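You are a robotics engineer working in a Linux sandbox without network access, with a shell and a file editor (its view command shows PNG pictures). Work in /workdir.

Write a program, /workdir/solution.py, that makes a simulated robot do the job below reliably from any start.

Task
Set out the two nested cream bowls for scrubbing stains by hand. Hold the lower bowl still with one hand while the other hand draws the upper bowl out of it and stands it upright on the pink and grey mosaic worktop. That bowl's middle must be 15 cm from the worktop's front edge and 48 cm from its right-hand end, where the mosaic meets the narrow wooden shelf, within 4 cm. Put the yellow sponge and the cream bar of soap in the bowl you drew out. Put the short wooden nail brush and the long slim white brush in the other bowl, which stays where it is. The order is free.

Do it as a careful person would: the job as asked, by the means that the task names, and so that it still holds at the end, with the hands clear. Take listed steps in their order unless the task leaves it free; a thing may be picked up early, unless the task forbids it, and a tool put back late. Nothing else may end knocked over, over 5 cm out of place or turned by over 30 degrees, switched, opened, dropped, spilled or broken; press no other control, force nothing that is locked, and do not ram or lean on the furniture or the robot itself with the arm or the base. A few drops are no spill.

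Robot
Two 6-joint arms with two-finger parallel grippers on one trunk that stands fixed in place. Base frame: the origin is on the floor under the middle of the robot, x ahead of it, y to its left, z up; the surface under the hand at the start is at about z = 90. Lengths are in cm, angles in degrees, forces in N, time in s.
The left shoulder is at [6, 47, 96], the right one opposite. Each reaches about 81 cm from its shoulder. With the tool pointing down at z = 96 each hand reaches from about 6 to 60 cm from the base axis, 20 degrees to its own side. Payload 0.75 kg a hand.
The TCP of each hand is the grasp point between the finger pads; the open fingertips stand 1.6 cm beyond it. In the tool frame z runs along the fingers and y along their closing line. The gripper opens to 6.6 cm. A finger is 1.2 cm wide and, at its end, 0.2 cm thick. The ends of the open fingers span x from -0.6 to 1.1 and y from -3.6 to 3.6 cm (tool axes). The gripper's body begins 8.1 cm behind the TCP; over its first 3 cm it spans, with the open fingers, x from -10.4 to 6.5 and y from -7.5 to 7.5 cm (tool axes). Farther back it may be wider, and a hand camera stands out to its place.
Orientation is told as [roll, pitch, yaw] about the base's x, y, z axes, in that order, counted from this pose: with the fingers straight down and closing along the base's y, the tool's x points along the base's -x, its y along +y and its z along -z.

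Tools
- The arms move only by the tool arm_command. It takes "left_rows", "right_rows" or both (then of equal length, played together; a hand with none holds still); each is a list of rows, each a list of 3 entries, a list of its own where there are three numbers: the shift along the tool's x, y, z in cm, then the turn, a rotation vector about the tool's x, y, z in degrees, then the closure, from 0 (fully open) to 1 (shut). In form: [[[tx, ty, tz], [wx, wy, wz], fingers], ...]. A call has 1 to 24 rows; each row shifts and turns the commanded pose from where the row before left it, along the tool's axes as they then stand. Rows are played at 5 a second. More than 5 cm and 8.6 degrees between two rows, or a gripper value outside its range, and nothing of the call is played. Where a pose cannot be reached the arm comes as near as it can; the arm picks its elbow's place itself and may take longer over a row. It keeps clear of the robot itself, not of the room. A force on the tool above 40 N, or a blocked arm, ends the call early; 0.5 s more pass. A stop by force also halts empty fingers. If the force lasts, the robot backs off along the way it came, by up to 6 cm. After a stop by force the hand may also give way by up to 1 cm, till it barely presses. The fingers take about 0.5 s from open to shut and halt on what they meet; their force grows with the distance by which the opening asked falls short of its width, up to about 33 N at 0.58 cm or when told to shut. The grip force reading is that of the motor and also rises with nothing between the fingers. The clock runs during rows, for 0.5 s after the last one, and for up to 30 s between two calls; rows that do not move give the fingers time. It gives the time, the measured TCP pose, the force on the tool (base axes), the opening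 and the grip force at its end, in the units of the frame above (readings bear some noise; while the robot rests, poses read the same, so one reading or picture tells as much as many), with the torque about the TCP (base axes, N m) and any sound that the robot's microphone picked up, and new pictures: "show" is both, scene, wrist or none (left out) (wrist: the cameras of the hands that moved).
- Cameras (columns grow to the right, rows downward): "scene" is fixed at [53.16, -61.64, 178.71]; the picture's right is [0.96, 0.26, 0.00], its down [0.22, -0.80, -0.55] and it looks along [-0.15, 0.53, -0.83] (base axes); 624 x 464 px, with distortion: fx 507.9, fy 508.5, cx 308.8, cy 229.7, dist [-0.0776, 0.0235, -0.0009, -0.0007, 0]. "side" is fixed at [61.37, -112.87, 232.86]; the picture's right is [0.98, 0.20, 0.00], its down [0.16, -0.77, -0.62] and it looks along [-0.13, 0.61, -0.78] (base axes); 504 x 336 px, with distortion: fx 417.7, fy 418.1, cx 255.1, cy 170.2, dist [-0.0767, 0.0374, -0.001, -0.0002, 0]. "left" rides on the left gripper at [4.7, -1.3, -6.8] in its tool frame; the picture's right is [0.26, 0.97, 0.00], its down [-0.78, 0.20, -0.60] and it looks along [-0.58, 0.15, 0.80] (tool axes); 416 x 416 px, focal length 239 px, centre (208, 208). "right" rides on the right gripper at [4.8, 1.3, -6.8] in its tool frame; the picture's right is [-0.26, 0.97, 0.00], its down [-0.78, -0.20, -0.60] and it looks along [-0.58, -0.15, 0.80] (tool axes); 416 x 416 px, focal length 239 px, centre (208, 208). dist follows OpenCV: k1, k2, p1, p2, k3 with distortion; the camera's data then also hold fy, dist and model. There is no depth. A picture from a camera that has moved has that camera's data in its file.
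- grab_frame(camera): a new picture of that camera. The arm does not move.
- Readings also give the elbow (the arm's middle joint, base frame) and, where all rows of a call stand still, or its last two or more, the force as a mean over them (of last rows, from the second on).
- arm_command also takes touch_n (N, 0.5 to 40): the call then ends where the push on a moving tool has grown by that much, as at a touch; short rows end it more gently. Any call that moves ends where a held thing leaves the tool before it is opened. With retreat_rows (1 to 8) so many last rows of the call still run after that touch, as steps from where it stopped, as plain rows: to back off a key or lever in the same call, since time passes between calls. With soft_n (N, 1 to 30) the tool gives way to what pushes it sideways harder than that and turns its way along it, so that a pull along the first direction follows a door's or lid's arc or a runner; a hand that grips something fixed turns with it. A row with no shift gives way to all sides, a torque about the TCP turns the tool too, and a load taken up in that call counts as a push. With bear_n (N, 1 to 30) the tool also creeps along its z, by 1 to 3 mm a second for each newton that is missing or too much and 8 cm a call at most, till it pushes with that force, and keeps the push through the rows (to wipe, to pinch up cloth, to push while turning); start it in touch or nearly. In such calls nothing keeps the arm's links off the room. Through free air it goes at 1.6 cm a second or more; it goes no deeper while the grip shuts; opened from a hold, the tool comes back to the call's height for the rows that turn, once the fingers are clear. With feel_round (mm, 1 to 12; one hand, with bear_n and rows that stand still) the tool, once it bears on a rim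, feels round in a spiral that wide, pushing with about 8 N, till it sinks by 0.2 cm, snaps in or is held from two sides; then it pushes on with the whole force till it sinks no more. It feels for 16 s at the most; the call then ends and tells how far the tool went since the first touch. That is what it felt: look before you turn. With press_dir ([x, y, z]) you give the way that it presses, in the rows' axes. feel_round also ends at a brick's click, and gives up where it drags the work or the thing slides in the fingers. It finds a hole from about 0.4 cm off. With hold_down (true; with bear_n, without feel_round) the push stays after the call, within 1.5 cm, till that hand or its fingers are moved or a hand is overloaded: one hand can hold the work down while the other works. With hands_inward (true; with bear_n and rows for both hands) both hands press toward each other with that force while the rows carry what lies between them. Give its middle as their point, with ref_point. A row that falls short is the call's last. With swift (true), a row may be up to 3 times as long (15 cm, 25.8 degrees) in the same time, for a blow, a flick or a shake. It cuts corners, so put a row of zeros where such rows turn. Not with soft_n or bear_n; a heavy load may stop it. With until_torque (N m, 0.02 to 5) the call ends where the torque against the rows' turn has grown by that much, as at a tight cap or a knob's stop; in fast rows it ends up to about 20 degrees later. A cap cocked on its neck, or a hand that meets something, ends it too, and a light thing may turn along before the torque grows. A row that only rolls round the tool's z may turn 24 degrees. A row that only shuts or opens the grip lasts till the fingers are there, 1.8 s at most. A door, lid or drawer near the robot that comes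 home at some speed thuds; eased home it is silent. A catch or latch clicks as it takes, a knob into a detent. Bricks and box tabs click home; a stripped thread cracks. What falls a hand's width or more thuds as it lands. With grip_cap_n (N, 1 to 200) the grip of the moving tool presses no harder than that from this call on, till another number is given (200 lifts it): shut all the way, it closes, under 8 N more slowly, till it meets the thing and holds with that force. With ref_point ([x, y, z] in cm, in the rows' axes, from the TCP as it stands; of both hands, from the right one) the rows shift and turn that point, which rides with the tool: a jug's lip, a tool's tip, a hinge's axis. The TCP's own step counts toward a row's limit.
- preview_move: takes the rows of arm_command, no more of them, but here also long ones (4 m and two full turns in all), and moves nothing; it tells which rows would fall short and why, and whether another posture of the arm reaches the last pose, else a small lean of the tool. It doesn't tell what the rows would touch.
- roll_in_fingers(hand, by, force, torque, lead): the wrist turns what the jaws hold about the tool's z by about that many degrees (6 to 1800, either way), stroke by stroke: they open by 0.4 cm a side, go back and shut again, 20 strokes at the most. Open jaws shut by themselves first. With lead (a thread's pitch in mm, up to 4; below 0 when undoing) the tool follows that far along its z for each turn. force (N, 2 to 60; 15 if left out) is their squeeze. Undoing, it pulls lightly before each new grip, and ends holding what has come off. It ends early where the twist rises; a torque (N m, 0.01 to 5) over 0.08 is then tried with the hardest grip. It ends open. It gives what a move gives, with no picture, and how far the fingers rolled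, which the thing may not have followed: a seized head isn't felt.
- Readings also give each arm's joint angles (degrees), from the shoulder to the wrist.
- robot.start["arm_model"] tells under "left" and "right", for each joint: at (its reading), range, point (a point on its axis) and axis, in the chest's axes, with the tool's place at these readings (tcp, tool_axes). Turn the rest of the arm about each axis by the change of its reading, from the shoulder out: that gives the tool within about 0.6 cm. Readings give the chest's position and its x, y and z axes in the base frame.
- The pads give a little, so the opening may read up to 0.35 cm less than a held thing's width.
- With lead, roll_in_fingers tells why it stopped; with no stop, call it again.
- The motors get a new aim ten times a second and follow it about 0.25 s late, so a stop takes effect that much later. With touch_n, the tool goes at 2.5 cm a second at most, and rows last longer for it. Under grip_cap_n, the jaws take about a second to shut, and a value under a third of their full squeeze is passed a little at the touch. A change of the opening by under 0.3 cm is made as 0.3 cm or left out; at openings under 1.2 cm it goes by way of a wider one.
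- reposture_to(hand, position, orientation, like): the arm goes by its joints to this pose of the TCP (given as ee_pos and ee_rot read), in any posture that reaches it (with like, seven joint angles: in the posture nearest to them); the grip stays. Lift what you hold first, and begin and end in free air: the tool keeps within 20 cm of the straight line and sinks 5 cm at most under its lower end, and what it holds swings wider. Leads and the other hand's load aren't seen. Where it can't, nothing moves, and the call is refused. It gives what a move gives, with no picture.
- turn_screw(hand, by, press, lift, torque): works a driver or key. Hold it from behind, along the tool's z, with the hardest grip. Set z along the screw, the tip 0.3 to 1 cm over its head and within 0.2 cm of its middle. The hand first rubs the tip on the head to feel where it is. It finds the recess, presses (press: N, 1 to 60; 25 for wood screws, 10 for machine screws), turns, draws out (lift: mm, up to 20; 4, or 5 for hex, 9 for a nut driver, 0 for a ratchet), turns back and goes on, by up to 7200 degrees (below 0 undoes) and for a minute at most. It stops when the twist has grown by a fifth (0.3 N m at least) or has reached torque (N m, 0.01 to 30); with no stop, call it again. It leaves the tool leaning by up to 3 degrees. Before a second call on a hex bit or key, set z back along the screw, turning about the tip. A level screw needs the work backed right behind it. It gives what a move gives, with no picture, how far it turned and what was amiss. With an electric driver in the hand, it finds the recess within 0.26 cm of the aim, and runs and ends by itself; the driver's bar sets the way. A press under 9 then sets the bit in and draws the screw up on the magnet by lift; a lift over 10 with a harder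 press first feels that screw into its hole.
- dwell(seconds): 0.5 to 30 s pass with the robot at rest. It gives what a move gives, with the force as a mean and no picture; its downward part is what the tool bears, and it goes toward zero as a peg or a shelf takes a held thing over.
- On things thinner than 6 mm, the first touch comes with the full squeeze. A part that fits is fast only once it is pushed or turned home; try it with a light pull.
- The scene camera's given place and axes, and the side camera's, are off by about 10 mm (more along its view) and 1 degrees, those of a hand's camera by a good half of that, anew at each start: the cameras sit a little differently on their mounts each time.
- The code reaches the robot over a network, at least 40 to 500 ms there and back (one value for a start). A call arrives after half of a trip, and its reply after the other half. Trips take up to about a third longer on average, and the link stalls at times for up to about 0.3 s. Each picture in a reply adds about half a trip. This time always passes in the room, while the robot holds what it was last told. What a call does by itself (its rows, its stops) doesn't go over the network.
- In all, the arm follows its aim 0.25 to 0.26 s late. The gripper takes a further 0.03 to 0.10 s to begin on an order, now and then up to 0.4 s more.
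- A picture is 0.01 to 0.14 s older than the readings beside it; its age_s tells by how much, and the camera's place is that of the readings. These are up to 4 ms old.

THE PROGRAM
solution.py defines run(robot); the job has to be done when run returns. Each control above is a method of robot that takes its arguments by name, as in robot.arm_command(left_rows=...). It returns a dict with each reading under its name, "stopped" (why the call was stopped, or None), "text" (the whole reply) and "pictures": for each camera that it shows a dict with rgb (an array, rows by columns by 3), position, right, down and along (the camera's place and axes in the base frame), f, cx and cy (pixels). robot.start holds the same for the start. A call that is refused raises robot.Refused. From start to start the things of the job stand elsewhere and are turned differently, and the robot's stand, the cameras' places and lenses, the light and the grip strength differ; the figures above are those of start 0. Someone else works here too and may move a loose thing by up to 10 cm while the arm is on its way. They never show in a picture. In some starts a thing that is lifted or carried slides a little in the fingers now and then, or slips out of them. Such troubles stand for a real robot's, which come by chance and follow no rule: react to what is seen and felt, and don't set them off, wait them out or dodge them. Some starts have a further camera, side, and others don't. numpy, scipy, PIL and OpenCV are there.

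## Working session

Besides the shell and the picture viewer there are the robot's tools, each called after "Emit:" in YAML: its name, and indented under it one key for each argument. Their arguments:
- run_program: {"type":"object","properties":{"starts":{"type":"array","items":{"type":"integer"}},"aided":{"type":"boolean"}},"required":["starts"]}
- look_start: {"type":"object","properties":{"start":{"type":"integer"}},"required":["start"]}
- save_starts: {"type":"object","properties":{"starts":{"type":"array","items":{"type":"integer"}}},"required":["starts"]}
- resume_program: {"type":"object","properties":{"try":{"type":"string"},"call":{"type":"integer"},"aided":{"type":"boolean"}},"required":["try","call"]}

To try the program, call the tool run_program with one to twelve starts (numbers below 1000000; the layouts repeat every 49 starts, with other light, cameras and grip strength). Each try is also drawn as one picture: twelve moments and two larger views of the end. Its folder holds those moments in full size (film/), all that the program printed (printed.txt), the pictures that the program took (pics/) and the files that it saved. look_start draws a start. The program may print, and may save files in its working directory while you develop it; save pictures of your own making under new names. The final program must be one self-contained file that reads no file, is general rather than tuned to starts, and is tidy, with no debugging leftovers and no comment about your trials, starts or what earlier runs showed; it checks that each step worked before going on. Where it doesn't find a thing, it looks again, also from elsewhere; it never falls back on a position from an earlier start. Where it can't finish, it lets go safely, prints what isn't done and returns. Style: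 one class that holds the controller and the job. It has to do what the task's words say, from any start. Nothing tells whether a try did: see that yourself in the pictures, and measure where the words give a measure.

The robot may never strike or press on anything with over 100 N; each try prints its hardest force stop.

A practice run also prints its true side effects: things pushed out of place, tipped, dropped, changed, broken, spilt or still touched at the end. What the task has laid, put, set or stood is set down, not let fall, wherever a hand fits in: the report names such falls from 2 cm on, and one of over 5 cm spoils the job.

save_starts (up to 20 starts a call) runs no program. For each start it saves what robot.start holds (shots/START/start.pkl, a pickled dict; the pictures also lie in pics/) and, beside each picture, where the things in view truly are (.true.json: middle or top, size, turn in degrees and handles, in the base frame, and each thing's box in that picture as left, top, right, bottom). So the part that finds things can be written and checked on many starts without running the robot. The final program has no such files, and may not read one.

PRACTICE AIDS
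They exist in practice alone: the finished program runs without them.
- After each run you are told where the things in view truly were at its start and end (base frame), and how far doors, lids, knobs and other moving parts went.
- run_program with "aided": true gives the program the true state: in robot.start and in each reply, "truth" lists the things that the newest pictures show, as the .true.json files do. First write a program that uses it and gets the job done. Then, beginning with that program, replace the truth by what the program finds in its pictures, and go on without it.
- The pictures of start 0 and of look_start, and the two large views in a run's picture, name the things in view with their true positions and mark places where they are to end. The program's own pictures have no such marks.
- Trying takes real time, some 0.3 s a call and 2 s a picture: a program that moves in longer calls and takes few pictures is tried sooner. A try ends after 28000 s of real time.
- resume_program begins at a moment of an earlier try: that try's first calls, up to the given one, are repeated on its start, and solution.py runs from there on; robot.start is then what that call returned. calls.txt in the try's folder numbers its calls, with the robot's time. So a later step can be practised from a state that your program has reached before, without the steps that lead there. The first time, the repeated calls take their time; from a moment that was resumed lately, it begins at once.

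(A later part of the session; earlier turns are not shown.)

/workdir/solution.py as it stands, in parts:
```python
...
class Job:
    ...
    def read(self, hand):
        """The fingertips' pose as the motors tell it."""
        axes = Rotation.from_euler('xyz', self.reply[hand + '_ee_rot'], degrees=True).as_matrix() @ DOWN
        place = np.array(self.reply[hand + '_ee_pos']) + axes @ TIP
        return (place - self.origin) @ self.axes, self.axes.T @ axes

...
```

Emit:
run_program:
  starts: [229,175,245,247,250,253,256,259,262,265,268,271]
  aided: true

```text
start 229: the program ran to its end; ended at 352 s after 222 calls; force stops 0; side effects: none; picture: runs/038_start229/film.png
truly, at the start (base frame, cm): cereal bowl middle [38.2, -6.0, 93.4], turned -90.0 degrees; cereal bowl middle [38.2, -6.0, 95.9], turned -108.0 degrees; mosaic worktop top [49.0, -1.0, 90.0], turned -90.0 degrees; nail brush middle [53.2, -22.3, 91.7], turned 163.0 degrees; stain brush middle [32.3, -26.5, 91.3], turned 177.0 degrees; sponge middle [51.0, 11.5, 91.4]; soap bar middle [36.0, 27.9, 91.0], turned 157.0 degrees; tap spout middle [70.5, 54.1, 114.8], turned to 0.0 degrees (shut 0.0, open 40.0)
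truly, at the end (base frame, cm): cereal bowl middle [38.4, -5.4, 93.4], turned -89.0 degrees; cereal bowl middle [37.3, 12.5, 93.4], turned -109.0 degrees; mosaic worktop top [49.0, -1.0, 90.0], turned -90.0 degrees; nail brush middle [38.2, -5.8, 93.5], turned -179.0 degrees; stain brush middle [41.9, -2.8, 95.7], turned 88.0 degrees; sponge middle [37.7, 12.8, 95.2]; soap bar middle [37.3, 12.3, 92.8], turned 90.0 degrees; soap box lid middle [65.5, -46.2, 90.4], turned -90.0 degrees
truly, parts that move: tap spout turns from 0 (shut) to 40 (open) degrees: 0 at the start, 0 to 0 on the way, 0 at the end; tap lever turns from 0 (shut) to 90 (open) degrees: 0 at the start, 0 to 0 on the way, 0 at the end

start 175: the program ran to its end; ended at 322 s after 226 calls; force stops 0; side effects: none; picture: runs/038_start175/film.png
truly, at the start (base frame, cm): cereal bowl middle [44.0, -11.0, 93.4], turned -90.0 degrees; cereal bowl middle [44.0, -11.0, 95.9], turned -108.0 degrees; mosaic worktop top [54.0, -6.0, 90.0], turned -90.0 degrees; nail brush middle [58.3, -28.6, 91.7], turned -3.0 degrees; stain brush middle [31.9, -32.7, 91.3], turned 18.0 degrees; sponge middle [56.0, 6.5, 91.4]; soap bar middle [50.8, 21.8, 91.0], turned -82.0 degrees
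truly, at the end (base frame, cm): cereal bowl middle [44.2, -10.5, 93.4], turned -92.0 degrees; cereal bowl middle [41.5, 8.4, 93.4], turned -109.0 degrees; mosaic worktop top [54.0, -6.0, 90.0], turned -90.0 degrees; nail brush middle [44.6, -11.1, 93.6], turned 30.0 degrees; stain brush middle [46.5, -9.0, 96.0], turned 71.0 degrees; sponge middle [41.4, 8.4, 95.2]; soap bar middle [41.6, 8.4, 92.8], turned -149.0 degrees
truly, parts that move: tap lever turns from 0 (shut) to 90 (open) degrees: 0 at the start, 0 to 0 on the way, 0 at the end; tap spout turns from 0 (shut) to 40 (open) degrees: 0 at the start, 0 to 0 on the way, 0 at the end

start 245: the program ran to its end; ended at 441 s after 226 calls; force stops 0; side effects: none; picture: runs/038_start245/film.png
truly, at the start (base frame, cm): cereal bowl middle [37.7, -6.0, 93.4], turned -90.0 degrees; cereal bowl middle [37.7, -6.0, 95.9], turned -108.0 degrees; mosaic worktop top [49.0, -1.0, 90.0], turned -90.0 degrees; nail brush middle [38.6, -30.1, 91.7], turned 24.0 degrees; stain brush middle [47.8, -24.6, 91.3], turned 177.0 degrees; sponge middle [51.0, 11.5, 91.4]; soap bar middle [34.7, 30.9, 91.0], turned 67.0 degrees; tap spout middle [70.5, 54.1, 114.8], turned to 0.0 degrees (shut 0.0, open 40.0)
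truly, at the end (base frame, cm): cereal bowl middle [37.5, -5.7, 93.4], turned -90.0 degrees; cereal bowl middle [36.3, 13.8, 93.4], turned -109.0 degrees; mosaic worktop top [49.0, -1.0, 90.0], turned -90.0 degrees; nail brush middle [37.4, -6.3, 93.6], turned 0.0 degrees; stain brush middle [40.8, -3.2, 95.7], turned 88.0 degrees; sponge middle [36.2, 13.4, 95.2]; soap bar middle [36.3, 13.8, 92.8], turned 30.0 degrees
truly, parts that move: tap spout turns from 0 (shut) to 40 (open) degrees: 0 at the start, 0 to 0 on the way, 0 at the end; tap lever turns from 0 (shut) to 90 (open) degrees: 0 at the start, 0 to 0 on the way, 0 at the end

start 247: the program ran to its end; ended at 364 s after 234 calls; force stops 0; side effects: none; picture: runs/038_start247/film.png
truly, at the start (base frame, cm): cereal bowl middle [43.1, -1.0, 93.4], turned -90.0 degrees; cereal bowl middle [43.1, -1.0, 95.9], turned -108.0 degrees; mosaic worktop top [54.0, 4.0, 90.0], turned -90.0 degrees; nail brush middle [52.0, -27.3, 91.7], turned -164.0 degrees; stain brush middle [32.7, -21.4, 91.3], turned 171.0 degrees; sponge middle [56.0, 16.5, 91.4]; soap bar middle [52.4, 34.3, 91.0], turned -71.0 degrees
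truly, at the end (base frame, cm): cereal bowl middle [43.0, -0.3, 93.4], turned -96.0 degrees; cereal bowl middle [41.2, 18.0, 93.4], turned -113.0 degrees; mosaic worktop top [54.0, 4.0, 90.0], turned -90.0 degrees; nail brush middle [43.4, -0.2, 93.5], turned -137.0 degrees; stain brush middle [43.5, 3.9, 95.9], turned 130.0 degrees; sponge middle [40.9, 17.5, 95.2]; soap bar middle [41.3, 17.9, 92.8], turned -75.0 degrees
truly, parts that move: tap lever turns from 0 (shut) to 90 (open) degrees: 0 at the start, 0 to 0 on the way, 0 at the end; tap spout turns from 0 (shut) to 40 (open) degrees: 0 at the start, 0 to 0 on the way, 0 at the end

start 250: the program ran to its end; ended at 391 s after 255 calls; force stops 0; side effects: none; picture: runs/038_start250/film.png
truly, at the start (base frame, cm): cereal bowl middle [41.8, -1.0, 93.4], turned -90.0 degrees; cereal bowl middle [41.8, -1.0, 95.9], turned -108.0 degrees; mosaic worktop top [54.0, 4.0, 90.0], turned -90.0 degrees; nail brush middle [58.2, -7.8, 91.7], turned -72.0 degrees; stain brush middle [48.1, -24.3, 91.2], turned 28.0 degrees; sponge middle [56.0, 16.5, 91.4]; soap bar middle [45.5, 33.6, 91.0], turned -55.0 degrees
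truly, at the end (base frame, cm): cereal bowl middle [41.9, -0.2, 93.4], turned -94.0 degrees; cereal bowl middle [41.6, 18.3, 93.4], turned -113.0 degrees; mosaic worktop top [54.0, 4.0, 90.0], turned -90.0 degrees; nail brush middle [41.8, -0.4, 93.5], turned -132.0 degrees; stain brush middle [42.3, 3.9, 96.0], turned 134.0 degrees; sponge middle [41.6, 18.2, 95.2]; soap bar middle [41.7, 18.2, 92.8], turned -75.0 degrees
truly, parts that move: tap lever turns from 0 (shut) to 90 (open) degrees: 0 at the start, 0 to 0 on the way, 0 at the end; tap spout turns from 0 (shut) to 40 (open) degrees: 0 at the start, 0 to 0 on the way, 0 at the end

start 253: the program ran to its end; ended at 324 s after 214 calls; force stops 0; side effects: none; picture: runs/038_start253/film.png
truly, at the start (base frame, cm): cereal bowl middle [37.5, -6.0, 93.4], turned -90.0 degrees; cereal bowl middle [37.5, -6.0, 95.9], turned -108.0 degrees; mosaic worktop top [49.0, -1.0, 90.0], turned -90.0 degrees; nail brush middle [42.5, -19.0, 91.7], turned -90.0 degrees; stain brush middle [28.3, -26.6, 91.2], turned -90.0 degrees; sponge middle [51.0, 11.5, 91.4]; soap bar middle [42.5, 30.2, 91.0], turned 100.0 degrees; tap spout middle [70.5, 54.1, 114.8], turned to 0.0 degrees (shut 0.0, open 40.0)
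truly, at the end (base frame, cm): cereal bowl middle [36.8, -5.1, 93.4], turned -91.0 degrees; cereal bowl middle [36.4, 13.8, 93.4], turned -110.0 degrees; mosaic worktop top [49.0, -1.0, 90.0], turned -90.0 degrees; nail brush middle [37.0, -5.6, 93.6], turned -151.0 degrees; stain brush middle [34.0, -6.4, 96.2], turned -29.0 degrees; sponge middle [35.6, 13.9, 95.3]; soap bar middle [36.4, 13.8, 92.8], turned 104.0 degrees; soap box lid middle [65.5, -46.2, 90.4], turned -90.0 degrees
truly, parts that move: tap spout turns from 0 (shut) to 40 (open) degrees: 0 at the start, 0 to 0 on the way, 0 at the end; tap lever turns from 0 (shut) to 90 (open) degrees: 0 at the start, 0 to 0 on the way, 0 at the end

start 256: the program ran to its end; ended at 350 s after 238 calls; force stops 0; side effects: none; picture: runs/038_start256/film.png
truly, at the start (base frame, cm): cereal bowl middle [37.1, -6.0, 93.4], turned -90.0 degrees; cereal bowl middle [37.1, -6.0, 95.9], turned -108.0 degrees; mosaic worktop top [49.0, -1.0, 90.0], turned -90.0 degrees; nail brush middle [51.4, -23.4, 91.7], turned -95.0 degrees; stain brush middle [31.9, -21.9, 91.3], turned 89.0 degrees; sponge middle [51.0, 11.5, 91.4]; soap bar middle [42.6, 28.2, 91.0], turned 171.0 degrees
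truly, at the end (base frame, cm): cereal bowl middle [37.0, -5.9, 93.4], turned -91.0 degrees; cereal bowl middle [36.6, 14.0, 93.4], turned -108.0 degrees; mosaic worktop top [49.0, -1.0, 90.0], turned -90.0 degrees; nail brush middle [37.1, -6.5, 93.6], turned 179.0 degrees; stain brush middle [40.7, -3.5, 95.9], turned 99.0 degrees; sponge middle [36.3, 14.6, 95.3]; soap box lid middle [65.5, -46.2, 90.4], turned -90.0 degrees
truly, parts that move: tap lever turns from 0 (shut) to 90 (open) degrees: 0 at the start, 0 to 0 on the way, 0 at the end; tap spout turns from 0 (shut) to 40 (open) degrees: 0 at the start, 0 to 0 on the way, 0 at the end

start 259: the program ran to its end; ended at 361 s after 219 calls; force stops 0; side effects: none; picture: runs/038_start259/film.png
truly, at the start (base frame, cm): cereal bowl middle [48.3, 4.0, 93.4], turned -90.0 degrees; cereal bowl middle [48.3, 4.0, 95.9], turned -108.0 degrees; mosaic worktop top [59.0, 9.0, 90.0], turned -90.0 degrees; nail brush middle [57.6, -9.8, 91.7], turned 166.0 degrees; stain brush middle [46.8, -22.4, 91.3], turned 89.0 degrees; sponge middle [61.0, 21.5, 91.4]; soap bar middle [48.0, 40.9, 91.0], turned 96.0 degrees
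truly, at the end (base frame, cm): cereal bowl middle [49.0, 4.6, 93.4], turned -88.0 degrees; cereal bowl middle [46.8, 23.4, 93.4], turned -105.0 degrees; mosaic worktop top [59.0, 9.0, 90.0], turned -90.0 degrees; nail brush middle [49.5, 4.0, 93.6], turned -137.0 degrees; stain brush middle [49.5, 8.5, 95.7], turned 126.0 degrees; sponge middle [46.7, 23.3, 95.3]; soap bar middle [46.9, 23.4, 92.8], turned 30.0 degrees
truly, parts that move: washer start button slides from 0 (shut) to 2 (open) mm: -0 at the start, -0 to -0 on the way, -0 at the end; tap lever turns from 0 (shut) to 90 (open) degrees: 0 at the start, 0 to 0 on the way, 0 at the end; tap spout turns from 0 (shut) to 40 (open) degrees: 0 at the start, 0 to 0 on the way, 0 at the end

start 262: the program ran to its end; ended at 421 s after 257 calls; force stops 0; side effects: none; picture: runs/038_start262/film.png
truly, at the start (base frame, cm): cereal bowl middle [41.0, -6.0, 93.4], turned -90.0 degrees; cereal bowl middle [41.0, -6.0, 95.9], turned -108.0 degrees; mosaic worktop top [49.0, -1.0, 90.0], turned -90.0 degrees; nail brush middle [56.4, -24.4, 91.7], turned 40.0 degrees; stain brush middle [29.6, -27.9, 91.3], turned 92.0 degrees; sponge middle [51.0, 11.5, 91.4]; soap bar middle [37.6, 30.2, 91.0], turned 155.0 degrees; tap spout middle [70.5, 54.1, 114.8], turned to 0.0 degrees (shut 0.0, open 40.0)
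truly, at the end (base frame, cm): cereal bowl middle [41.2, -5.9, 93.4], turned -89.0 degrees; cereal bowl middle [36.4, 12.6, 93.4], turned -107.0 degrees; mosaic worktop top [49.0, -1.0, 90.0], turned -90.0 degrees; nail brush middle [41.6, -6.2, 93.5], turned 43.0 degrees; stain brush middle [42.5, -4.1, 96.4], turned 86.0 degrees; sponge middle [36.8, 12.9, 95.3]; soap bar middle [36.7, 12.5, 92.8], turned 90.0 degrees; detergent drawer middle [35.0, 13.2, 77.9], slid to 0.0 (shut 0.0, open 15.0)
truly, parts that move: tap spout turns from 0 (shut) to 40 (open) degrees: 0 at the start, 0 to 0 on the way, 0 at the end; detergent drawer slides from 0 (shut) to 150 (open) mm: 0 at the start, 0 to 0 on the way, 0 at the end; tap lever turns from 0 (shut) to 90 (open) degrees: 0 at the start, 0 to 0 on the way, 0 at the end; worktop light switch turns from 0 (shut) to 12 (open) degrees: 0 at the start, 0 to 0 on the way, 0 at the end

start 265: the program ran to its end; ended at 336 s after 226 calls; force stops 0; side effects: none; picture: runs/038_start265/film.png
truly, at the start (base frame, cm): cereal bowl middle [43.3, -6.0, 93.4], turned -90.0 degrees; cereal bowl middle [43.3, -6.0, 95.9], turned -108.0 degrees; mosaic worktop top [54.0, -1.0, 90.0], turned -90.0 degrees; nail brush middle [52.6, -22.6, 91.7], turned 88.0 degrees; stain brush middle [35.6, -30.2, 91.3], turned 71.0 degrees; sponge middle [56.0, 11.5, 91.4]; soap bar middle [39.7, 27.6, 91.0], turned 124.0 degrees
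truly, at the end (base frame, cm): cereal bowl middle [43.3, -5.6, 93.4], turned -91.0 degrees; cereal bowl middle [42.1, 12.8, 93.4], turned -105.0 degrees; mosaic worktop top [54.0, -1.0, 90.0], turned -90.0 degrees; nail brush middle [42.9, -5.5, 93.5], turned 60.0 degrees; stain brush middle [45.8, -3.7, 96.1], turned 167.0 degrees; sponge middle [42.0, 13.0, 95.2]; soap bar middle [41.9, 12.6, 92.8], turned -76.0 degrees
truly, parts that move: tap spout turns from 0 (shut) to 40 (open) degrees: 0 at the start, 0 to 0 on the way, 0 at the end

start 268: the program ran to its end; ended at 340 s after 235 calls; force stops 0; side effects: none; picture: runs/038_start268/film.png
truly, at the start (base frame, cm): cereal bowl middle [37.8, -1.0, 93.4], turned -90.0 degrees; cereal bowl middle [37.8, -1.0, 95.9], turned -108.0 degrees; mosaic worktop top [49.0, 4.0, 90.0], turned -90.0 degrees; nail brush middle [39.5, -16.2, 91.7], turned 171.0 degrees; stain brush middle [35.9, -23.3, 91.3], turned 100.0 degrees; sponge middle [51.0, 16.5, 91.4]; soap bar middle [30.4, 33.2, 91.0], turned 23.0 degrees; soap box lid middle [65.5, -41.2, 90.4], turned -90.0 degrees
truly, at the end (base frame, cm): cereal bowl middle [37.6, -0.8, 93.4], turned -91.0 degrees; cereal bowl middle [36.5, 18.7, 93.4], turned -107.0 degrees; mosaic worktop top [49.0, 4.0, 90.0], turned -90.0 degrees; nail brush middle [38.0, -1.2, 93.6], turned -138.0 degrees; stain brush middle [38.2, 3.4, 95.7], turned 130.0 degrees; sponge middle [36.3, 19.4, 95.2]
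truly, parts that move: tap lever turns from 0 (shut) to 90 (open) degrees: 0 at the start, 0 to 0 on the way, 0 at the end; tap spout turns from 0 (shut) to 40 (open) degrees: 0 at the start, 0 to 0 on the way, 0 at the end

start 271: the program ran to its end; ended at 345 s after 224 calls; force stops 0; side effects: none; picture: runs/038_start271/film.png
truly, at the start (base frame, cm): cereal bowl middle [39.2, -1.0, 93.4], turned -90.0 degrees; cereal bowl middle [39.2, -1.0, 95.9], turned -108.0 degrees; mosaic worktop top [49.0, 4.0, 90.0], turned -90.0 degrees; nail brush middle [54.8, -19.3, 91.7], turned -80.0 degrees; stain brush middle [40.9, -23.3, 91.3], turned -117.0 degrees; sponge middle [51.0, 16.5, 91.4]; soap bar middle [30.6, 35.0, 91.0], turned 4.0 degrees
truly, at the end (base frame, cm): cereal bowl middle [39.5, -0.7, 93.4], turned -91.0 degrees; cereal bowl middle [36.5, 18.3, 93.4], turned -105.0 degrees; mosaic worktop top [49.0, 4.0, 90.0], turned -90.0 degrees; nail brush middle [39.7, -1.0, 93.6], turned -135.0 degrees; stain brush middle [39.8, 3.2, 95.9], turned 133.0 degrees; sponge middle [36.4, 18.8, 95.3]; soap bar middle [36.6, 18.4, 92.8], turned 31.0 degrees
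truly, parts that move: tap lever turns from 0 (shut) to 90 (open) degrees: 0 at the start, 0 to 0 on the way, 0 at the end; tap spout turns from 0 (shut) to 40 (open) degrees: 0 at the start, 0 to 0 on the way, 0 at the end; worktop light switch turns from 0 (shut) to 12 (open) degrees: 0 at the start, 0 to 0 on the way, 0 at the end
```

```bash
cd /workdir && timeout 300 python summ3.py 038; sh mk.sh; awk 'length>120' solution.py; timeout 100 python unused.py; wc solution.py; sed -n 110,330p src/a_mosaic.py; cat src/b_fingers.py
```

```text
038_start175 | reviews | 6 | goal 1.6 | soap r0.1 z2.8 t1 | spong r0.1 z5.2 t0 | nail  r0.7 z3.6 t12 | white r2.7 z6.0 t38 | 0 stops | 
038_start229 | reviews | 6 | goal 0.9 | soap r0.2 z2.8 t3 | spong r0.5 z5.2 t0 | nail  r0.4 z3.5 t9 | white r4.4 z5.7 t33 | 0 stops | 
038_start245 | reviews | 6 | goal 1.9 | soap r0.0 z2.8 t0 | spong r0.4 z5.2 t0 | nail  r0.6 z3.6 t10 | white r4.1 z5.7 t33 | 0 stops | 
038_start247 | reviews | 6 | goal 1.8 | soap r0.1 z2.8 t3 | spong r0.6 z5.2 t0 | nail  r0.4 z3.5 t5 | white r4.2 z5.9 t29 | 0 stops | 
038_start250 | reviews | 6 | goal 1.4 | soap r0.1 z2.8 t2 | spong r0.1 z5.2 t0 | nail  r0.2 z3.5 t2 | white r4.1 z6.0 t25 | 0 stops | 
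     ['139 look left False', '143 look left False']
038_start253 | reviews | 6 | goal 1.8 | soap r0.0 z2.8 t1 | spong r0.8 z5.3 t0 | nail  r0.5 z3.6 t9 | white r3.1 z6.2 t21 | 0 stops | 
     ['113 look left False']
038_start256 | reviews | 7 | goal 1.7 | soap r0.0 z2.8 t1 | spong r0.7 z5.3 t0 | nail  r0.6 z3.6 t10 | white r4.4 z5.9 t33 | 0 stops | 
     ['80 watch soap False', '80 take left soap False']
038_start259 | reviews | 6 | goal 1.3 | soap r0.1 z2.8 t1 | spong r0.1 z5.3 t0 | nail  r0.8 z3.6 t12 | white r3.9 z5.7 t39 | 0 stops | 
038_start262 | reviews | 7 | goal 1.6 | soap r0.3 z2.8 t5 | spong r0.5 z5.3 t0 | nail  r0.5 z3.5 t8 | white r2.2 z6.4 t52 | 0 stops | 
     ['201 watch white brush False', '201 take right white brush']
038_start265 | reviews | 6 | goal 0.9 | soap r0.3 z2.8 t3 | spong r0.2 z5.2 t0 | nail  r0.4 z3.5 t8 | white r3.1 z6.1 t20 | 0 stops | 
038_start268 | reviews | 6 | goal 1.7 | soap r0.2 z2.8 t3 | spong r0.7 z5.2 t0 | nail  r0.6 z3.6 t10 | white r4.2 z5.7 t35 | 0 stops | 
038_start271 | reviews | 6 | goal 1.5 | soap r0.1 z2.8 t1 | spong r0.5 z5.3 t0 | nail  r0.4 z3.6 t5 | white r3.9 z5.9 t26 | 0 stops | 
unused ['_', '__init__']
1796 lines
 1796 11442 92553 solution.py
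        k1, k2, p1, p2, k3 = view['dist']
        x, y = xy[..., 0], xy[..., 1]
        r = x * x + y * y
        g = 1 + r * (k1 + r * (k2 + r * k3))
        xy = np.stack([x * g + 2 * p1 * x * y + p2 * (r + 2 * x * x),
                       y * g + p1 * (r + 2 * y * y) + 2 * p2 * x * y], -1)
    return xy * view['f'] + view['c']


def rays(view, pixels):
    """Directions through the pixels, in the camera's axes."""
    xy = (np.asarray(pixels, float).reshape(-1, 2) - view['c']) / view['f']
    if view['dist'].any():
        xy = cv2.undistortPoints(xy[:, None], np.eye(3), view['dist'])[:, 0]
    return np.column_stack([xy, np.ones(len(xy))])


def on_plane(view, directions, z=0.0):
    d = directions @ view['R'].T
    return view['p'] + d * ((z - view['p'][2]) / np.minimum(d[..., 2], -1e-3))[..., None]


def nudged(view, change):
    """The view turned by change[:3] and shifted by change[3:]."""
    return {**view, 'R': turn(change[:3]) @ view['R'], 'p': view['p'] + change[3:]}


def sample(image, pixels):
    return map_coordinates(image, [pixels[..., 1], pixels[..., 0]], order=1, mode='nearest')


def in_picture(view, pixels, margin=2):
    size = np.array(view['rgb'].shape[1::-1])
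    return np.all((pixels > margin) & (pixels < size - 1 - margin), -1)


def blur(image, sigma):
    return cv2.GaussianBlur(image, (0, 0), sigma)


# ---------------------------------------------------------------- the mosaic

def tile_point(row, column):
    """The worktop point at these tile counts from the front edge and the right-hand end."""
    u, v = np.broadcast_arrays(row / PINK.shape[0], column / PINK.shape[1])
    return np.stack([u * DEPTH, v * (FRONT_WIDTH + u * (BACK_WIDTH - FRONT_WIDTH)), 0 * u], -1)


def tile_counts(points):
    u = points[..., 0] / DEPTH
    v = points[..., 1] / (FRONT_WIDTH + np.clip(u, 0, 1) * (BACK_WIDTH - FRONT_WIDTH))
    return u * PINK.shape[0], v * PINK.shape[1]


def on_mosaic(points, margin=0.0):
    x, y = points[..., 0], points[..., 1]
    width = FRONT_WIDTH + x / DEPTH * (BACK_WIDTH - FRONT_WIDTH)
    return (x > -margin) & (x < DEPTH + margin) & (y > -margin) & (y < width + margin)


def on_pink(points, inset=0.0):
    """Whether the points lie on a pink tile, at least inset (in tiles) from its grout line."""
    row, column = tile_counts(points)
    pink = PINK[np.clip(row, 0, PINK.shape[0] - 1).astype(int),
                np.clip(column, 0, PINK.shape[1] - 1).astype(int)]
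    inner = np.maximum(abs(row % 1 - 0.5), abs(column % 1 - 0.5)) < 0.5 - inset
    return pink & inner & on_mosaic(points)


def ground_grid(x_range, y_range, scale):
    x, y = np.meshgrid(np.arange(*x_range, 1 / scale), np.arange(*y_range, 1 / scale), indexing='ij')
    return np.stack([x, y, 0 * x], -1)


def pink_map(sigma):
    grid = ground_grid((-MAP_MARGIN, DEPTH + MAP_MARGIN), (-MAP_MARGIN, FRONT_WIDTH + MAP_MARGIN), MAP_SCALE)
    return blur(on_pink(grid, 0.05).astype(np.float32), sigma * MAP_SCALE)


def pink_borders():
    """Points on the sides of the pink tiles, with the direction into the tile."""
    row, column = np.nonzero(PINK)
    points, inward = [], []
    for dr, dc in ((-1, 0), (1, 0), (0, -1), (0, 1)):
        for along in (-0.2, 0.2):
            r, c = row + 0.5 + dr / 2 + along * dc, column + 0.5 + dc / 2 + along * dr
            keep = (r > 0) & (r < PINK.shape[0]) & (c > 0) & (c < PINK.shape[1])
            direction = np.tile([-dr, -dc, 0.0], (keep.sum(), 1))
            points.append(tile_point(r[keep], c[keep]) + direction * GROUT / 2)
            inward.append(direction)
    return np.vstack(points), np.vstack(inward)


PINK_MAPS = {sigma: pink_map(sigma) for sigma in (1.0, 0.5)}
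BORDERS, INWARD = pink_borders()


def redness(view):
    return view['log'][..., 0] - view['log'][..., 1]


def find_worktop(view, height):
    """Where the mosaic's front right corner lies in a base-frame view, as a pose."""
    pattern = PINK_MAPS[0.5][::2, ::2]
    pattern = (pattern - blur(pattern, 6))[2 * MAP_MARGIN:-2 * MAP_MARGIN, 2 * MAP_MARGIN:-2 * MAP_MARGIN]
    grid = ground_grid((-10, 130), (-85, 85), MAP_SCALE / 2)
    red, best = blur(redness(view), 1), None
    for yaw in np.arange(-15, 15.1, 1.5):
        axes = turn(UP * yaw)
        pixels = project(view, grid @ axes.T + UP * height)
        top = sample(red, pixels)
        top = np.clip(top - blur(top, 6), -0.15, 0.15) * in_picture(view, pixels)
        match = cv2.matchTemplate(top.astype(np.float32), pattern, cv2.TM_CCORR)
        at = np.unravel_index(match.argmax(), match.shape)
        if best is None or match[at] > best[2]:
            best = axes @ grid[at] + UP * height, axes, match[at]
    return best[:2]


def match_pattern(view, hidden, spread):
    """Turn and shift a view, by about spread degrees at most, till the tile pattern fits."""
    height, width = hidden.shape
    pixels = np.mgrid[3:width - 3:5, 3:height - 3:5].reshape(2, -1).T
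    directions = rays(view, pixels)
    ground = on_plane(view, directions)
    colour = blur(view['log'], 1.2)[pixels[:, 1], pixels[:, 0]]
    steep = view['p'][2] / np.linalg.norm(ground - view['p'], axis=1)
    keep = on_mosaic(ground, -0.5) & (steep > 0.35) & ~hidden[pixels[:, 1], pixels[:, 0]]
    if keep.sum() < 150:
        return view, 0.0
    yellow = colour[:, 1] - colour[:, 2]
    keep &= (yellow < np.percentile(yellow[keep], 30) + 0.12)
    keep &= colour[:, 0] > np.percentile(colour[keep, 0], 80) - 1.1
    chosen = np.flatnonzero(keep)
    chosen = chosen[np.linspace(0, len(chosen) - 1, min(len(chosen), 1500)).astype(int)]
    directions, red = directions[chosen], (colour[:, 0] - colour[:, 1])[chosen]
    red = np.clip(red, *np.percentile(red, [15, 85]))
    red = (red - red.mean()) / (red.std() + 1e-6)

    def expected(change, sigma):
        at = (on_plane(nudged(view, change), directions)[:, :2] + MAP_MARGIN) * MAP_SCALE
        value = sample(PINK_MAPS[sigma], at[:, ::-1])
        return (value - value.mean()) / (value.std() + 1e-6)

    def settle(change, sigma):
        def misfit(x):
            return np.r_[expected(change + x, sigma) - red, (change + x) * np.repeat([2 / spread, 1.0], 3)]

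        return change + least_squares(misfit, np.zeros(6), lambda x: numeric_jacobian(misfit, x, 0.05), max_nfev=12).x

    tilts = np.arange(-spread, spread + 0.1, 1.5)
    guesses = [np.array([a, b, c, 0, 0, 0]) for a in tilts for b in tilts for c in tilts[1::2]]
    guesses.sort(key=lambda g: -expected(g, 1.0) @ red)
    seeds = [np.zeros(6)]
    for guess in guesses:
        if len(seeds) < 4 and all(abs(guess - s)[:2].max() > 2 for s in seeds[1:]):
            seeds.append(guess)
    fits = [settle(settle(seed, 1.0), 0.5) for seed in seeds]
    scores = [expected(fit, 0.5) @ red / len(red) for fit in fits]
    return nudged(view, fits[int(np.argmax(scores))]), max(scores)


def numeric_jacobian(function, x, step):
    middle = function(x)
    return np.column_stack([(function(x + step * e) - middle) / step for e in np.eye(len(x))])


def peak_offset(profiles):
    """For each row: the place of its maximum, between samples and counted from the middle, and its value."""
    n = profiles.shape[1]
    k = np.clip(profiles.argmax(1), 1, n - 2)
    left, middle, right = (profiles[np.arange(len(k)), k + i] for i in (-1, 0, 1))
    fine = 0.5 * (left - right) / np.minimum(left - 2 * middle + right, -1e-9)
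    return k + np.clip(fine, -1, 1) - (n - 1) / 2, middle


def match_borders(view, hidden, reach):
    """Refine a view on the sides of the pink tiles. Returns it, and how many sides agree and are in view."""
    pixels = project(view, BORDERS)
    along = np.cross(INWARD, UP)
    tangent = project(view, BORDERS + 0.1 * along) - pixels
    normal = tangent[:, ::-1] * [1, -1] / (np.linalg.norm(tangent, axis=1, keepdims=True) + 1e-9)
    gain = np.sum((project(view, BORDERS + 0.1 * INWARD) - pixels) * normal, 1) / 0.1
    keep = in_picture(view, pixels, 6) & (abs(gain) > 1.6) & (sample(hidden.astype(np.float32), pixels) == 0)
    if keep.sum() < 20:
        return view, 0, 0
    points, inward, along, normal, gain = (a[keep] for a in (BORDERS, INWARD, along, normal, gain))
    steps = np.linspace(-reach - 0.2, reach + 0.2, int(2 * reach / 0.05) + 9)
    strip = (points[:, None, None] + steps[None, :, None, None] * inward[:, None, None]
             + np.linspace(-0.4, 0.4, 5)[None, None, :, None] * along[:, None, None])
    profile = sample(blur(view['log'][..., 1], 0.6), project(view, strip)).mean(2)
    offset, drop = peak_offset(profile[:, :-6] - profile[:, 6:])
    good = (drop > 0.06) & (drop < 1.1) & (abs(offset) * 0.05 < reach)
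    if good.sum() < 20:
        return view, 0, 0
    seen = project(view, points + inward * offset[:, None] * (steps[1] - steps[0]))
    points, normal, gain, seen = points[good], normal[good], gain[good], seen[good]
    scale = np.sign(gain) / np.hypot(0.25, 0.03 * gain)

    def misfit(x):
        gap = np.sum((project(nudged(view, x[:6]), points) - seen) * normal, 1)
        return (gap + x[6] * gain) * scale + x[7]

    fit = least_squares(misfit, np.zeros(8), loss='cauchy', f_scale=reach * 3)
    return nudged(view, fit.x[:6]), np.sum(abs(fit.fun) < 1.5), keep.sum()


def register(view, hidden, spread):
    """The view with its camera's true pose over the worktop, or None if the mosaic isn't recognised."""
    matched, score = match_pattern(view, hidden, spread)
    fits = []
    for fit in [matched] * bool(score > 0.45) + [view] * (spread < 5):
        for reach in (0.9, 0.6, 0.3):
            fit, agreeing, visible = match_borders(fit, hidden, reach)
        if agreeing > max(np.clip(0.75 * visible, 26, 40), 0.4 * visible):
            fits.append({**fit, 'agreeing': agreeing})
    return max(fits, key=lambda fit: fit['agreeing'], default=None)


# ---------------------------------------------------------------- the fingers

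# Poses of a hand are those of the point between its fingertips, which lies here in the tool frame.
TIP = np.array([0.37, 0.0, 1.55])
# A finger's outline from that point (y from its pad): the corners of its end, then one on each long side.
FINGER = np.array([[0.5, 0.02, 0.045], [-0.5, -0.015, -0.045], [1.0, 1.24, -2.6], [-1.44, 0.25, -2.6]])


def finger_outline(width):
    """Points along the outline of both fingers, each with a second point farther along the same edge."""
    points, ahead = [], []
    for side in (-1, 1):
        near, far, back, inner = (FINGER + [0, width / 2, 0]) * [1, side, 1]
        for a, b, shares in ((back, near, np.linspace(0, 0.75, 12)), (near, far, np.linspace(0.15, 0.85, 6)),
                             (far, inner, np.linspace(0.08, 1, 14))):
            points.append(a + shares[:, None] * (b - a))
            ahead.append(points[-1] + side * 0.01 * (b - a))
    return np.vstack(points), np.vstack(ahead)


def fit_mount(views, width):
    """A hand camera's true place on its gripper, from views in the hand's frame, and the share of the
    fingers' outline that agrees."""
    given = views[0]
    image = np.mean([v['log'][..., 0] for v in views], 0)
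    points, ahead = finger_outline(width)

    def outline(view, shift=0.0):
        pixels = project(view, points - shift)
        tangent = project(view, ahead - shift) - pixels
        return pixels, tangent[..., ::-1] * [-1, 1] / np.linalg.norm(tangent, axis=-1, keepdims=True)

    def refine(change):
        for reach in (5, 3, 2, 2):
            pixels, outward = outline(nudged(given, change))
            steps = np.arange(-reach - 1, reach + 1.1, 0.5)
            profile = sample(sharp, pixels[:, None] + steps[:, None] * outward[:, None])
            offset, rise = peak_offset(profile[:, 4:] - profile[:, :-4])
            good = (rise > 0.08) & in_picture(given, pixels, 5)
            seen = pixels + outward * offset[:, None] * 0.5
            fit = least_squares(lambda x: np.r_[np.sum((project(nudged(given, x), points) - seen) * outward, 1)[good],
                                                x[:3] * reach / 2], change, loss='soft_l1', f_scale=0.5)
            change = fit.x
        unlikely = 0.15 * max(0, np.linalg.norm(change[3:]) - 1.3)
        return nudged(given, change), np.sum(abs(fit.fun[:-3]) < 0.8) / len(points) - unlikely

    span = np.arange(-2.1, 2.11, 0.15)
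    shifts = np.stack(np.meshgrid(span, span[2:-2], span), -1).reshape(-1, 1, 3)
    pixels, outward = outline(given, shifts)
    sharp, soft = blur(image, 0.8), blur(image, 1.5)
    rise = sample(soft, pixels + 3 * outward) - sample(soft, pixels - 3 * outward)
    score = np.mean(np.clip(rise, -0.3, 0.3) * in_picture(given, pixels), 1)
    return max((refine(np.r_[0, 0, 0, shifts[k, 0]]) for k in np.argsort(-score)[:6]), key=lambda fit: fit[1])


def finger_mask(mount, width):
    """Where the fingers and their holders stand in a hand camera's picture."""
    mask = np.zeros(mount['rgb'].shape[:2], np.uint8)
    near, far, back, inner = FINGER
    finger = [near, far, near + 1.9 * (back - near), far + 3.0 * (inner - far), (1.5, 0.5, -5.0), (-2.5, 3.5, -6.5)]
    holder = [(1.4, 1.4, -3.8), (1.4, 2.4, -3.8), (2.0, 0.5, -5.2), (2.0, 3.5, -5.2), (0.5, 0.5, -7), (0.5, 4.0, -7)]
    for side in (-1, 1):
        for corners in (finger, holder):
            pixels = project(mount, (np.array(corners) + [0, width / 2, 0]) * [1, side, 1])
            cv2.fillConvexPoly(mask, cv2.convexHull(pixels.round().astype(np.int32)), 1)
    return cv2.dilate(mask, np.ones((7, 7), np.uint8)) > 0
```

```bash
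cd /workdir && wc -l solution.py && python -c "import ast;ast.parse(open('solution.py').read())" && grep -n "truth\|open(\|pickle\|imwrite" solution.py | head; ls runs | tail -15
```

```text
1796 solution.py
037_start233
037_start234
037_start235
038_start175
038_start229
038_start245
038_start247
038_start250
038_start253
038_start256
038_start259
038_start262
038_start265
038_start268
038_start271
```

Emit:
run_program:
  starts: [40,41,42,43,44,45,46,47,48]

```text
start 40: the program ran to its end; ended at 308 s after 219 calls; force stops 0; side effects: none; picture: runs/039_start40/film.png
truly, at the start (base frame, cm): cereal bowl middle [36.6, -6.0, 93.4], turned -90.0 degrees; cereal bowl middle [36.6, -6.0, 95.9], turned -108.0 degrees; mosaic worktop top [49.0, -1.0, 90.0], turned -90.0 degrees; nail brush middle [49.6, -20.7, 91.7], turned -3.0 degrees; stain brush middle [37.9, -27.8, 91.3], turned 110.0 degrees; sponge middle [51.0, 11.5, 91.4]; soap bar middle [42.5, 30.8, 91.0], turned -73.0 degrees; tap spout middle [70.5, 54.1, 114.8], turned to 0.0 degrees (shut 0.0, open 40.0)
truly, at the end (base frame, cm): cereal bowl middle [36.5, -5.7, 93.4], turned -91.0 degrees; cereal bowl middle [36.5, 13.9, 93.4], turned -109.0 degrees; mosaic worktop top [49.0, -1.0, 90.0], turned -90.0 degrees; nail brush middle [36.7, -6.3, 93.6], turned 14.0 degrees; stain brush middle [39.4, -2.7, 95.7], turned 101.0 degrees; sponge middle [35.8, 13.2, 95.2]; soap bar middle [36.6, 13.8, 92.8], turned -149.0 degrees
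truly, parts that move: tap spout turns from 0 (shut) to 40 (open) degrees: 0 at the start, 0 to 0 on the way, 0 at the end; tap lever turns from 0 (shut) to 90 (open) degrees: 0 at the start, 0 to 0 on the way, 0 at the end

start 41: the program ran to its end; ended at 417 s after 227 calls; force stops 0; side effects: none; picture: runs/039_start41/film.png
truly, at the start (base frame, cm): cereal bowl middle [38.1, -1.0, 93.4], turned -90.0 degrees; cereal bowl middle [38.1, -1.0, 95.9], turned -108.0 degrees; mosaic worktop top [49.0, 4.0, 90.0], turned -90.0 degrees; nail brush middle [54.0, -16.7, 91.7], turned 129.0 degrees; stain brush middle [25.6, -19.6, 91.3], turned -17.0 degrees; sponge middle [51.0, 16.5, 91.4]; soap bar middle [45.7, 33.0, 91.0], turned -63.0 degrees; soap box lid middle [65.5, -41.2, 90.4], turned -90.0 degrees
truly, at the end (base frame, cm): cereal bowl middle [38.0, -0.5, 93.4], turned -91.0 degrees; cereal bowl middle [36.4, 18.7, 93.4], turned -107.0 degrees; mosaic worktop top [49.0, 4.0, 90.0], turned -90.0 degrees; nail brush middle [37.7, -0.5, 93.5], turned -78.0 degrees; stain brush middle [38.9, 2.8, 96.1], turned -156.0 degrees; sponge middle [36.1, 18.9, 95.2]
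truly, parts that move: tap spout turns from 0 (shut) to 40 (open) degrees: 0 at the start, 0 to 0 on the way, 0 at the end; tap lever turns from 0 (shut) to 90 (open) degrees: 0 at the start, 0 to 0 on the way, 0 at the end

start 42: the program ran to its end; ended at 322 s after 225 calls; force stops 0; side effects: none; picture: runs/039_start42/film.png
truly, at the start (base frame, cm): cereal bowl middle [48.5, -6.0, 93.4], turned -90.0 degrees; cereal bowl middle [48.5, -6.0, 95.9], turned -108.0 degrees; mosaic worktop top [59.0, -1.0, 90.0], turned -90.0 degrees; nail brush middle [64.3, -19.9, 91.7], turned 90.0 degrees; stain brush middle [48.7, -23.6, 91.3], turned 117.0 degrees; sponge middle [61.0, 11.5, 91.4]; soap bar middle [39.8, 30.2, 91.0], turned 54.0 degrees
truly, at the end (base frame, cm): cereal bowl middle [48.4, -5.7, 93.4], turned -91.0 degrees; cereal bowl middle [46.2, 13.6, 93.4], turned -110.0 degrees; mosaic worktop top [59.0, -1.0, 90.0], turned -90.0 degrees; nail brush middle [48.0, -6.1, 93.3], turned 35.0 degrees; stain brush middle [50.1, -3.0, 96.2], turned 106.0 degrees; sponge middle [46.0, 13.6, 95.2]; soap bar middle [46.4, 13.5, 92.8], turned 30.0 degrees
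truly, parts that move: detergent drawer slides from 0 (shut) to 150 (open) mm: 0 at the start, 0 to 0 on the way, 0 at the end; tap lever turns from 0 (shut) to 90 (open) degrees: 0 at the start, 0 to 0 on the way, 0 at the end; tap spout turns from 0 (shut) to 40 (open) degrees: 0 at the start, 0 to 0 on the way, 0 at the end

start 43: the program ran to its end; ended at 485 s after 296 calls; force stops 0; side effects: none; picture: runs/039_start43/film.png
truly, at the start (base frame, cm): cereal bowl middle [41.9, -11.0, 93.4], turned -90.0 degrees; cereal bowl middle [41.9, -11.0, 95.9], turned -108.0 degrees; mosaic worktop top [54.0, -6.0, 90.0], turned -90.0 degrees; nail brush middle [57.9, -21.0, 91.7], turned 179.0 degrees; stain brush middle [32.6, -30.6, 91.3], turned -24.0 degrees; sponge middle [56.0, 6.5, 91.4]; soap bar middle [40.4, 23.2, 91.0], turned -9.0 degrees
truly, at the end (base frame, cm): cereal bowl middle [41.9, -10.5, 93.4], turned -91.0 degrees; cereal bowl middle [43.1, 7.2, 93.4], turned -108.0 degrees; mosaic worktop top [54.0, -6.0, 90.0], turned -90.0 degrees; nail brush middle [42.3, -10.9, 93.6], turned -161.0 degrees; stain brush middle [38.7, -11.2, 96.0], turned 114.0 degrees; sponge middle [43.0, 7.1, 95.2]; soap bar middle [43.1, 7.1, 92.8], turned 29.0 degrees
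truly, parts that move: tap lever turns from 0 (shut) to 90 (open) degrees: 0 at the start, 0 to 0 on the way, 0 at the end; tap spout turns from 0 (shut) to 40 (open) degrees: 0 at the start, 0 to 0 on the way, 0 at the end

start 44: the program ran to its end; ended at 312 s after 220 calls; force stops 0; side effects: none; picture: runs/039_start44/film.png
truly, at the start (base frame, cm): cereal bowl middle [41.0, -11.0, 93.4], turned -90.0 degrees; cereal bowl middle [41.0, -11.0, 95.9], turned -108.0 degrees; mosaic worktop top [49.0, -6.0, 90.0], turned -90.0 degrees; nail brush middle [59.6, -28.5, 91.7], turned -120.0 degrees; stain brush middle [44.5, -35.6, 91.3], turned 92.0 degrees; sponge middle [51.0, 6.5, 91.4]; soap bar middle [36.3, 24.5, 91.0], turned 51.0 degrees; tap spout middle [70.5, 49.1, 114.8], turned to 0.0 degrees (shut 0.0, open 40.0)
truly, at the end (base frame, cm): cereal bowl middle [41.0, -10.6, 93.4], turned -89.0 degrees; cereal bowl middle [36.6, 8.1, 93.4], turned -105.0 degrees; mosaic worktop top [49.0, -6.0, 90.0], turned -90.0 degrees; nail brush middle [41.1, -10.8, 93.5], turned -165.0 degrees; stain brush middle [43.7, -7.1, 95.8], turned 102.0 degrees; sponge middle [35.9, 8.4, 95.2]; soap bar middle [36.7, 8.0, 92.8], turned 104.0 degrees; soap box lid middle [65.5, -51.2, 90.4], turned -90.0 degrees
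truly, parts that move: tap spout turns from 0 (shut) to 40 (open) degrees: 0 at the start, 0 to 0 on the way, 0 at the end; tap lever turns from 0 (shut) to 90 (open) degrees: 0 at the start, 0 to 0 on the way, 0 at the end

start 45: the program ran to its end; ended at 422 s after 245 calls; force stops 0; side effects: none; picture: runs/039_start45/film.png
truly, at the start (base frame, cm): cereal bowl middle [43.3, -6.0, 93.4], turned -90.0 degrees; cereal bowl middle [43.3, -6.0, 95.9], turned -108.0 degrees; mosaic worktop top [54.0, -1.0, 90.0], turned -90.0 degrees; nail brush middle [56.3, -20.8, 91.7], turned 13.0 degrees; stain brush middle [44.6, -31.6, 91.3], turned -73.0 degrees; sponge middle [56.0, 11.5, 91.4]; soap bar middle [44.9, 28.1, 91.0], turned -78.0 degrees
truly, at the end (base frame, cm): cereal bowl middle [43.3, -5.7, 93.4], turned -90.0 degrees; cereal bowl middle [42.0, 13.0, 93.4], turned -106.0 degrees; mosaic worktop top [54.0, -1.0, 90.0], turned -90.0 degrees; nail brush middle [43.7, -6.0, 93.6], turned 44.0 degrees; stain brush middle [44.8, -3.3, 96.1], turned 109.0 degrees; sponge middle [41.2, 13.1, 95.2]; soap bar middle [42.0, 13.0, 92.8], turned -165.0 degrees; soap box lid middle [70.5, -46.2, 90.4], turned -90.0 degrees
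truly, parts that move: tap lever turns from 0 (shut) to 90 (open) degrees: 0 at the start, 0 to 0 on the way, 0 at the end; tap spout turns from 0 (shut) to 40 (open) degrees: 0 at the start, 0 to 0 on the way, 0 at the end

start 46: the program ran to its end; ended at 308 s after 216 calls; force stops 0; side effects: none; picture: runs/039_start46/film.png
truly, at the start (base frame, cm): cereal bowl middle [41.0, -6.0, 93.4], turned -90.0 degrees; cereal bowl middle [41.0, -6.0, 95.9], turned -108.0 degrees; mosaic worktop top [49.0, -1.0, 90.0], turned -90.0 degrees; nail brush middle [50.4, -20.5, 91.7], turned -173.0 degrees; stain brush middle [44.2, -29.0, 91.3], turned -111.0 degrees; sponge middle [51.0, 11.5, 91.4]; soap bar middle [40.8, 29.8, 91.0], turned 177.0 degrees
truly, at the end (base frame, cm): cereal bowl middle [41.1, -5.6, 93.4], turned -91.0 degrees; cereal bowl middle [36.5, 13.1, 93.4], turned -107.0 degrees; mosaic worktop top [49.0, -1.0, 90.0], turned -90.0 degrees; nail brush middle [41.5, -5.9, 93.6], turned -151.0 degrees; stain brush middle [37.6, -7.1, 96.1], turned -17.0 degrees; sponge middle [37.4, 13.1, 95.2]; soap bar middle [36.5, 13.0, 92.8], turned 30.0 degrees
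truly, parts that move: tap lever turns from 0 (shut) to 90 (open) degrees: 0 at the start, 0 to 0 on the way, 0 at the end; tap spout turns from 0 (shut) to 40 (open) degrees: 0 at the start, 0 to 0 on the way, 0 at the end

start 47: the program ran to its end; ended at 361 s after 224 calls; force stops 0; side effects: none; picture: runs/039_start47/film.png
truly, at the start (base frame, cm): cereal bowl middle [39.1, -1.0, 93.4], turned -90.0 degrees; cereal bowl middle [39.1, -1.0, 95.9], turned -108.0 degrees; mosaic worktop top [49.0, 4.0, 90.0], turned -90.0 degrees; nail brush middle [47.7, -15.5, 91.7], turned 177.0 degrees; stain brush middle [45.3, -21.6, 91.3], turned 88.0 degrees; sponge middle [51.0, 16.5, 91.4]; soap bar middle [38.3, 35.9, 91.0], turned 141.0 degrees; soap box lid middle [65.5, -41.2, 90.4], turned -90.0 degrees
truly, at the end (base frame, cm): cereal bowl middle [39.2, -0.4, 93.4], turned -93.0 degrees; cereal bowl middle [37.0, 19.0, 93.4], turned -105.0 degrees; mosaic worktop top [49.0, 4.0, 90.0], turned -90.0 degrees; nail brush middle [39.0, -0.9, 93.6], turned -153.0 degrees; stain brush middle [41.0, 3.3, 95.9], turned 114.0 degrees; sponge middle [37.5, 19.1, 95.3]; soap bar middle [37.0, 19.0, 92.8], turned 103.0 degrees
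truly, parts that move: tap lever turns from 0 (shut) to 90 (open) degrees: 0 at the start, 0 to 0 on the way, 0 at the end; tap spout turns from 0 (shut) to 40 (open) degrees: 0 at the start, 0 to 0 on the way, 0 at the end

start 48: the program ran to its end; ended at 350 s after 236 calls; force stops 0; side effects: none; picture: runs/039_start48/film.png
truly, at the start (base frame, cm): cereal bowl middle [43.1, -1.0, 93.4], turned -90.0 degrees; cereal bowl middle [43.1, -1.0, 95.9], turned -108.0 degrees; mosaic worktop top [54.0, 4.0, 90.0], turned -90.0 degrees; nail brush middle [56.5, -15.7, 91.7], turned 24.0 degrees; stain brush middle [50.3, -23.5, 91.3], turned -80.0 degrees; sponge middle [56.0, 16.5, 91.4]; soap bar middle [58.1, 31.6, 91.0], turned 55.0 degrees
truly, at the end (base frame, cm): cereal bowl middle [43.3, -0.8, 93.4], turned -91.0 degrees; cereal bowl middle [41.2, 18.5, 93.4], turned -111.0 degrees; mosaic worktop top [54.0, 4.0, 90.0], turned -90.0 degrees; nail brush middle [43.6, -0.9, 93.5], turned 59.0 degrees; stain brush middle [40.8, -2.6, 96.2], turned -12.0 degrees; sponge middle [41.1, 18.7, 95.2]; soap bar middle [41.1, 18.7, 92.8], turned 30.0 degrees
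truly, parts that move: tap lever turns from 0 (shut) to 90 (open) degrees: 0 at the start, 0 to 0 on the way, 0 at the end; tap spout turns from 0 (shut) to 40 (open) degrees: 0 at the start, 0 to 0 on the way, 0 at the end
```

```bash
cd /workdir && for s in 40 41 42 43 44 45 46 47 48; do echo "== $s"; cat runs/039_start$s/printed.txt; grep -i -c "stop" runs/039_start$s/calls.txt; done; ls runs/039_start40 runs/039_start40/film; head -5 runs/039_start40/calls.txt
```

```text
== 40
0
== 41
0
== 42
0
== 43
0
== 44
0
== 45
0
== 46
0
== 47
0
== 48
0
runs/039_start40:
calls.txt
film
film.png
pics
printed.txt
solution.py

runs/039_start40/film:
00_0s.png
01_20s.png
02_38s.png
03_60s.png
04_80s.png
05_104s.png
06_122s.png
07_157s.png
08_198s.png
09_248s.png
10_272s.png
11_308s.png
1 3.4 s arm_command
2 3.4 s grab_frame
3 6.2 s arm_command
4 6.3 s grab_frame
5 9.5 s arm_command
```

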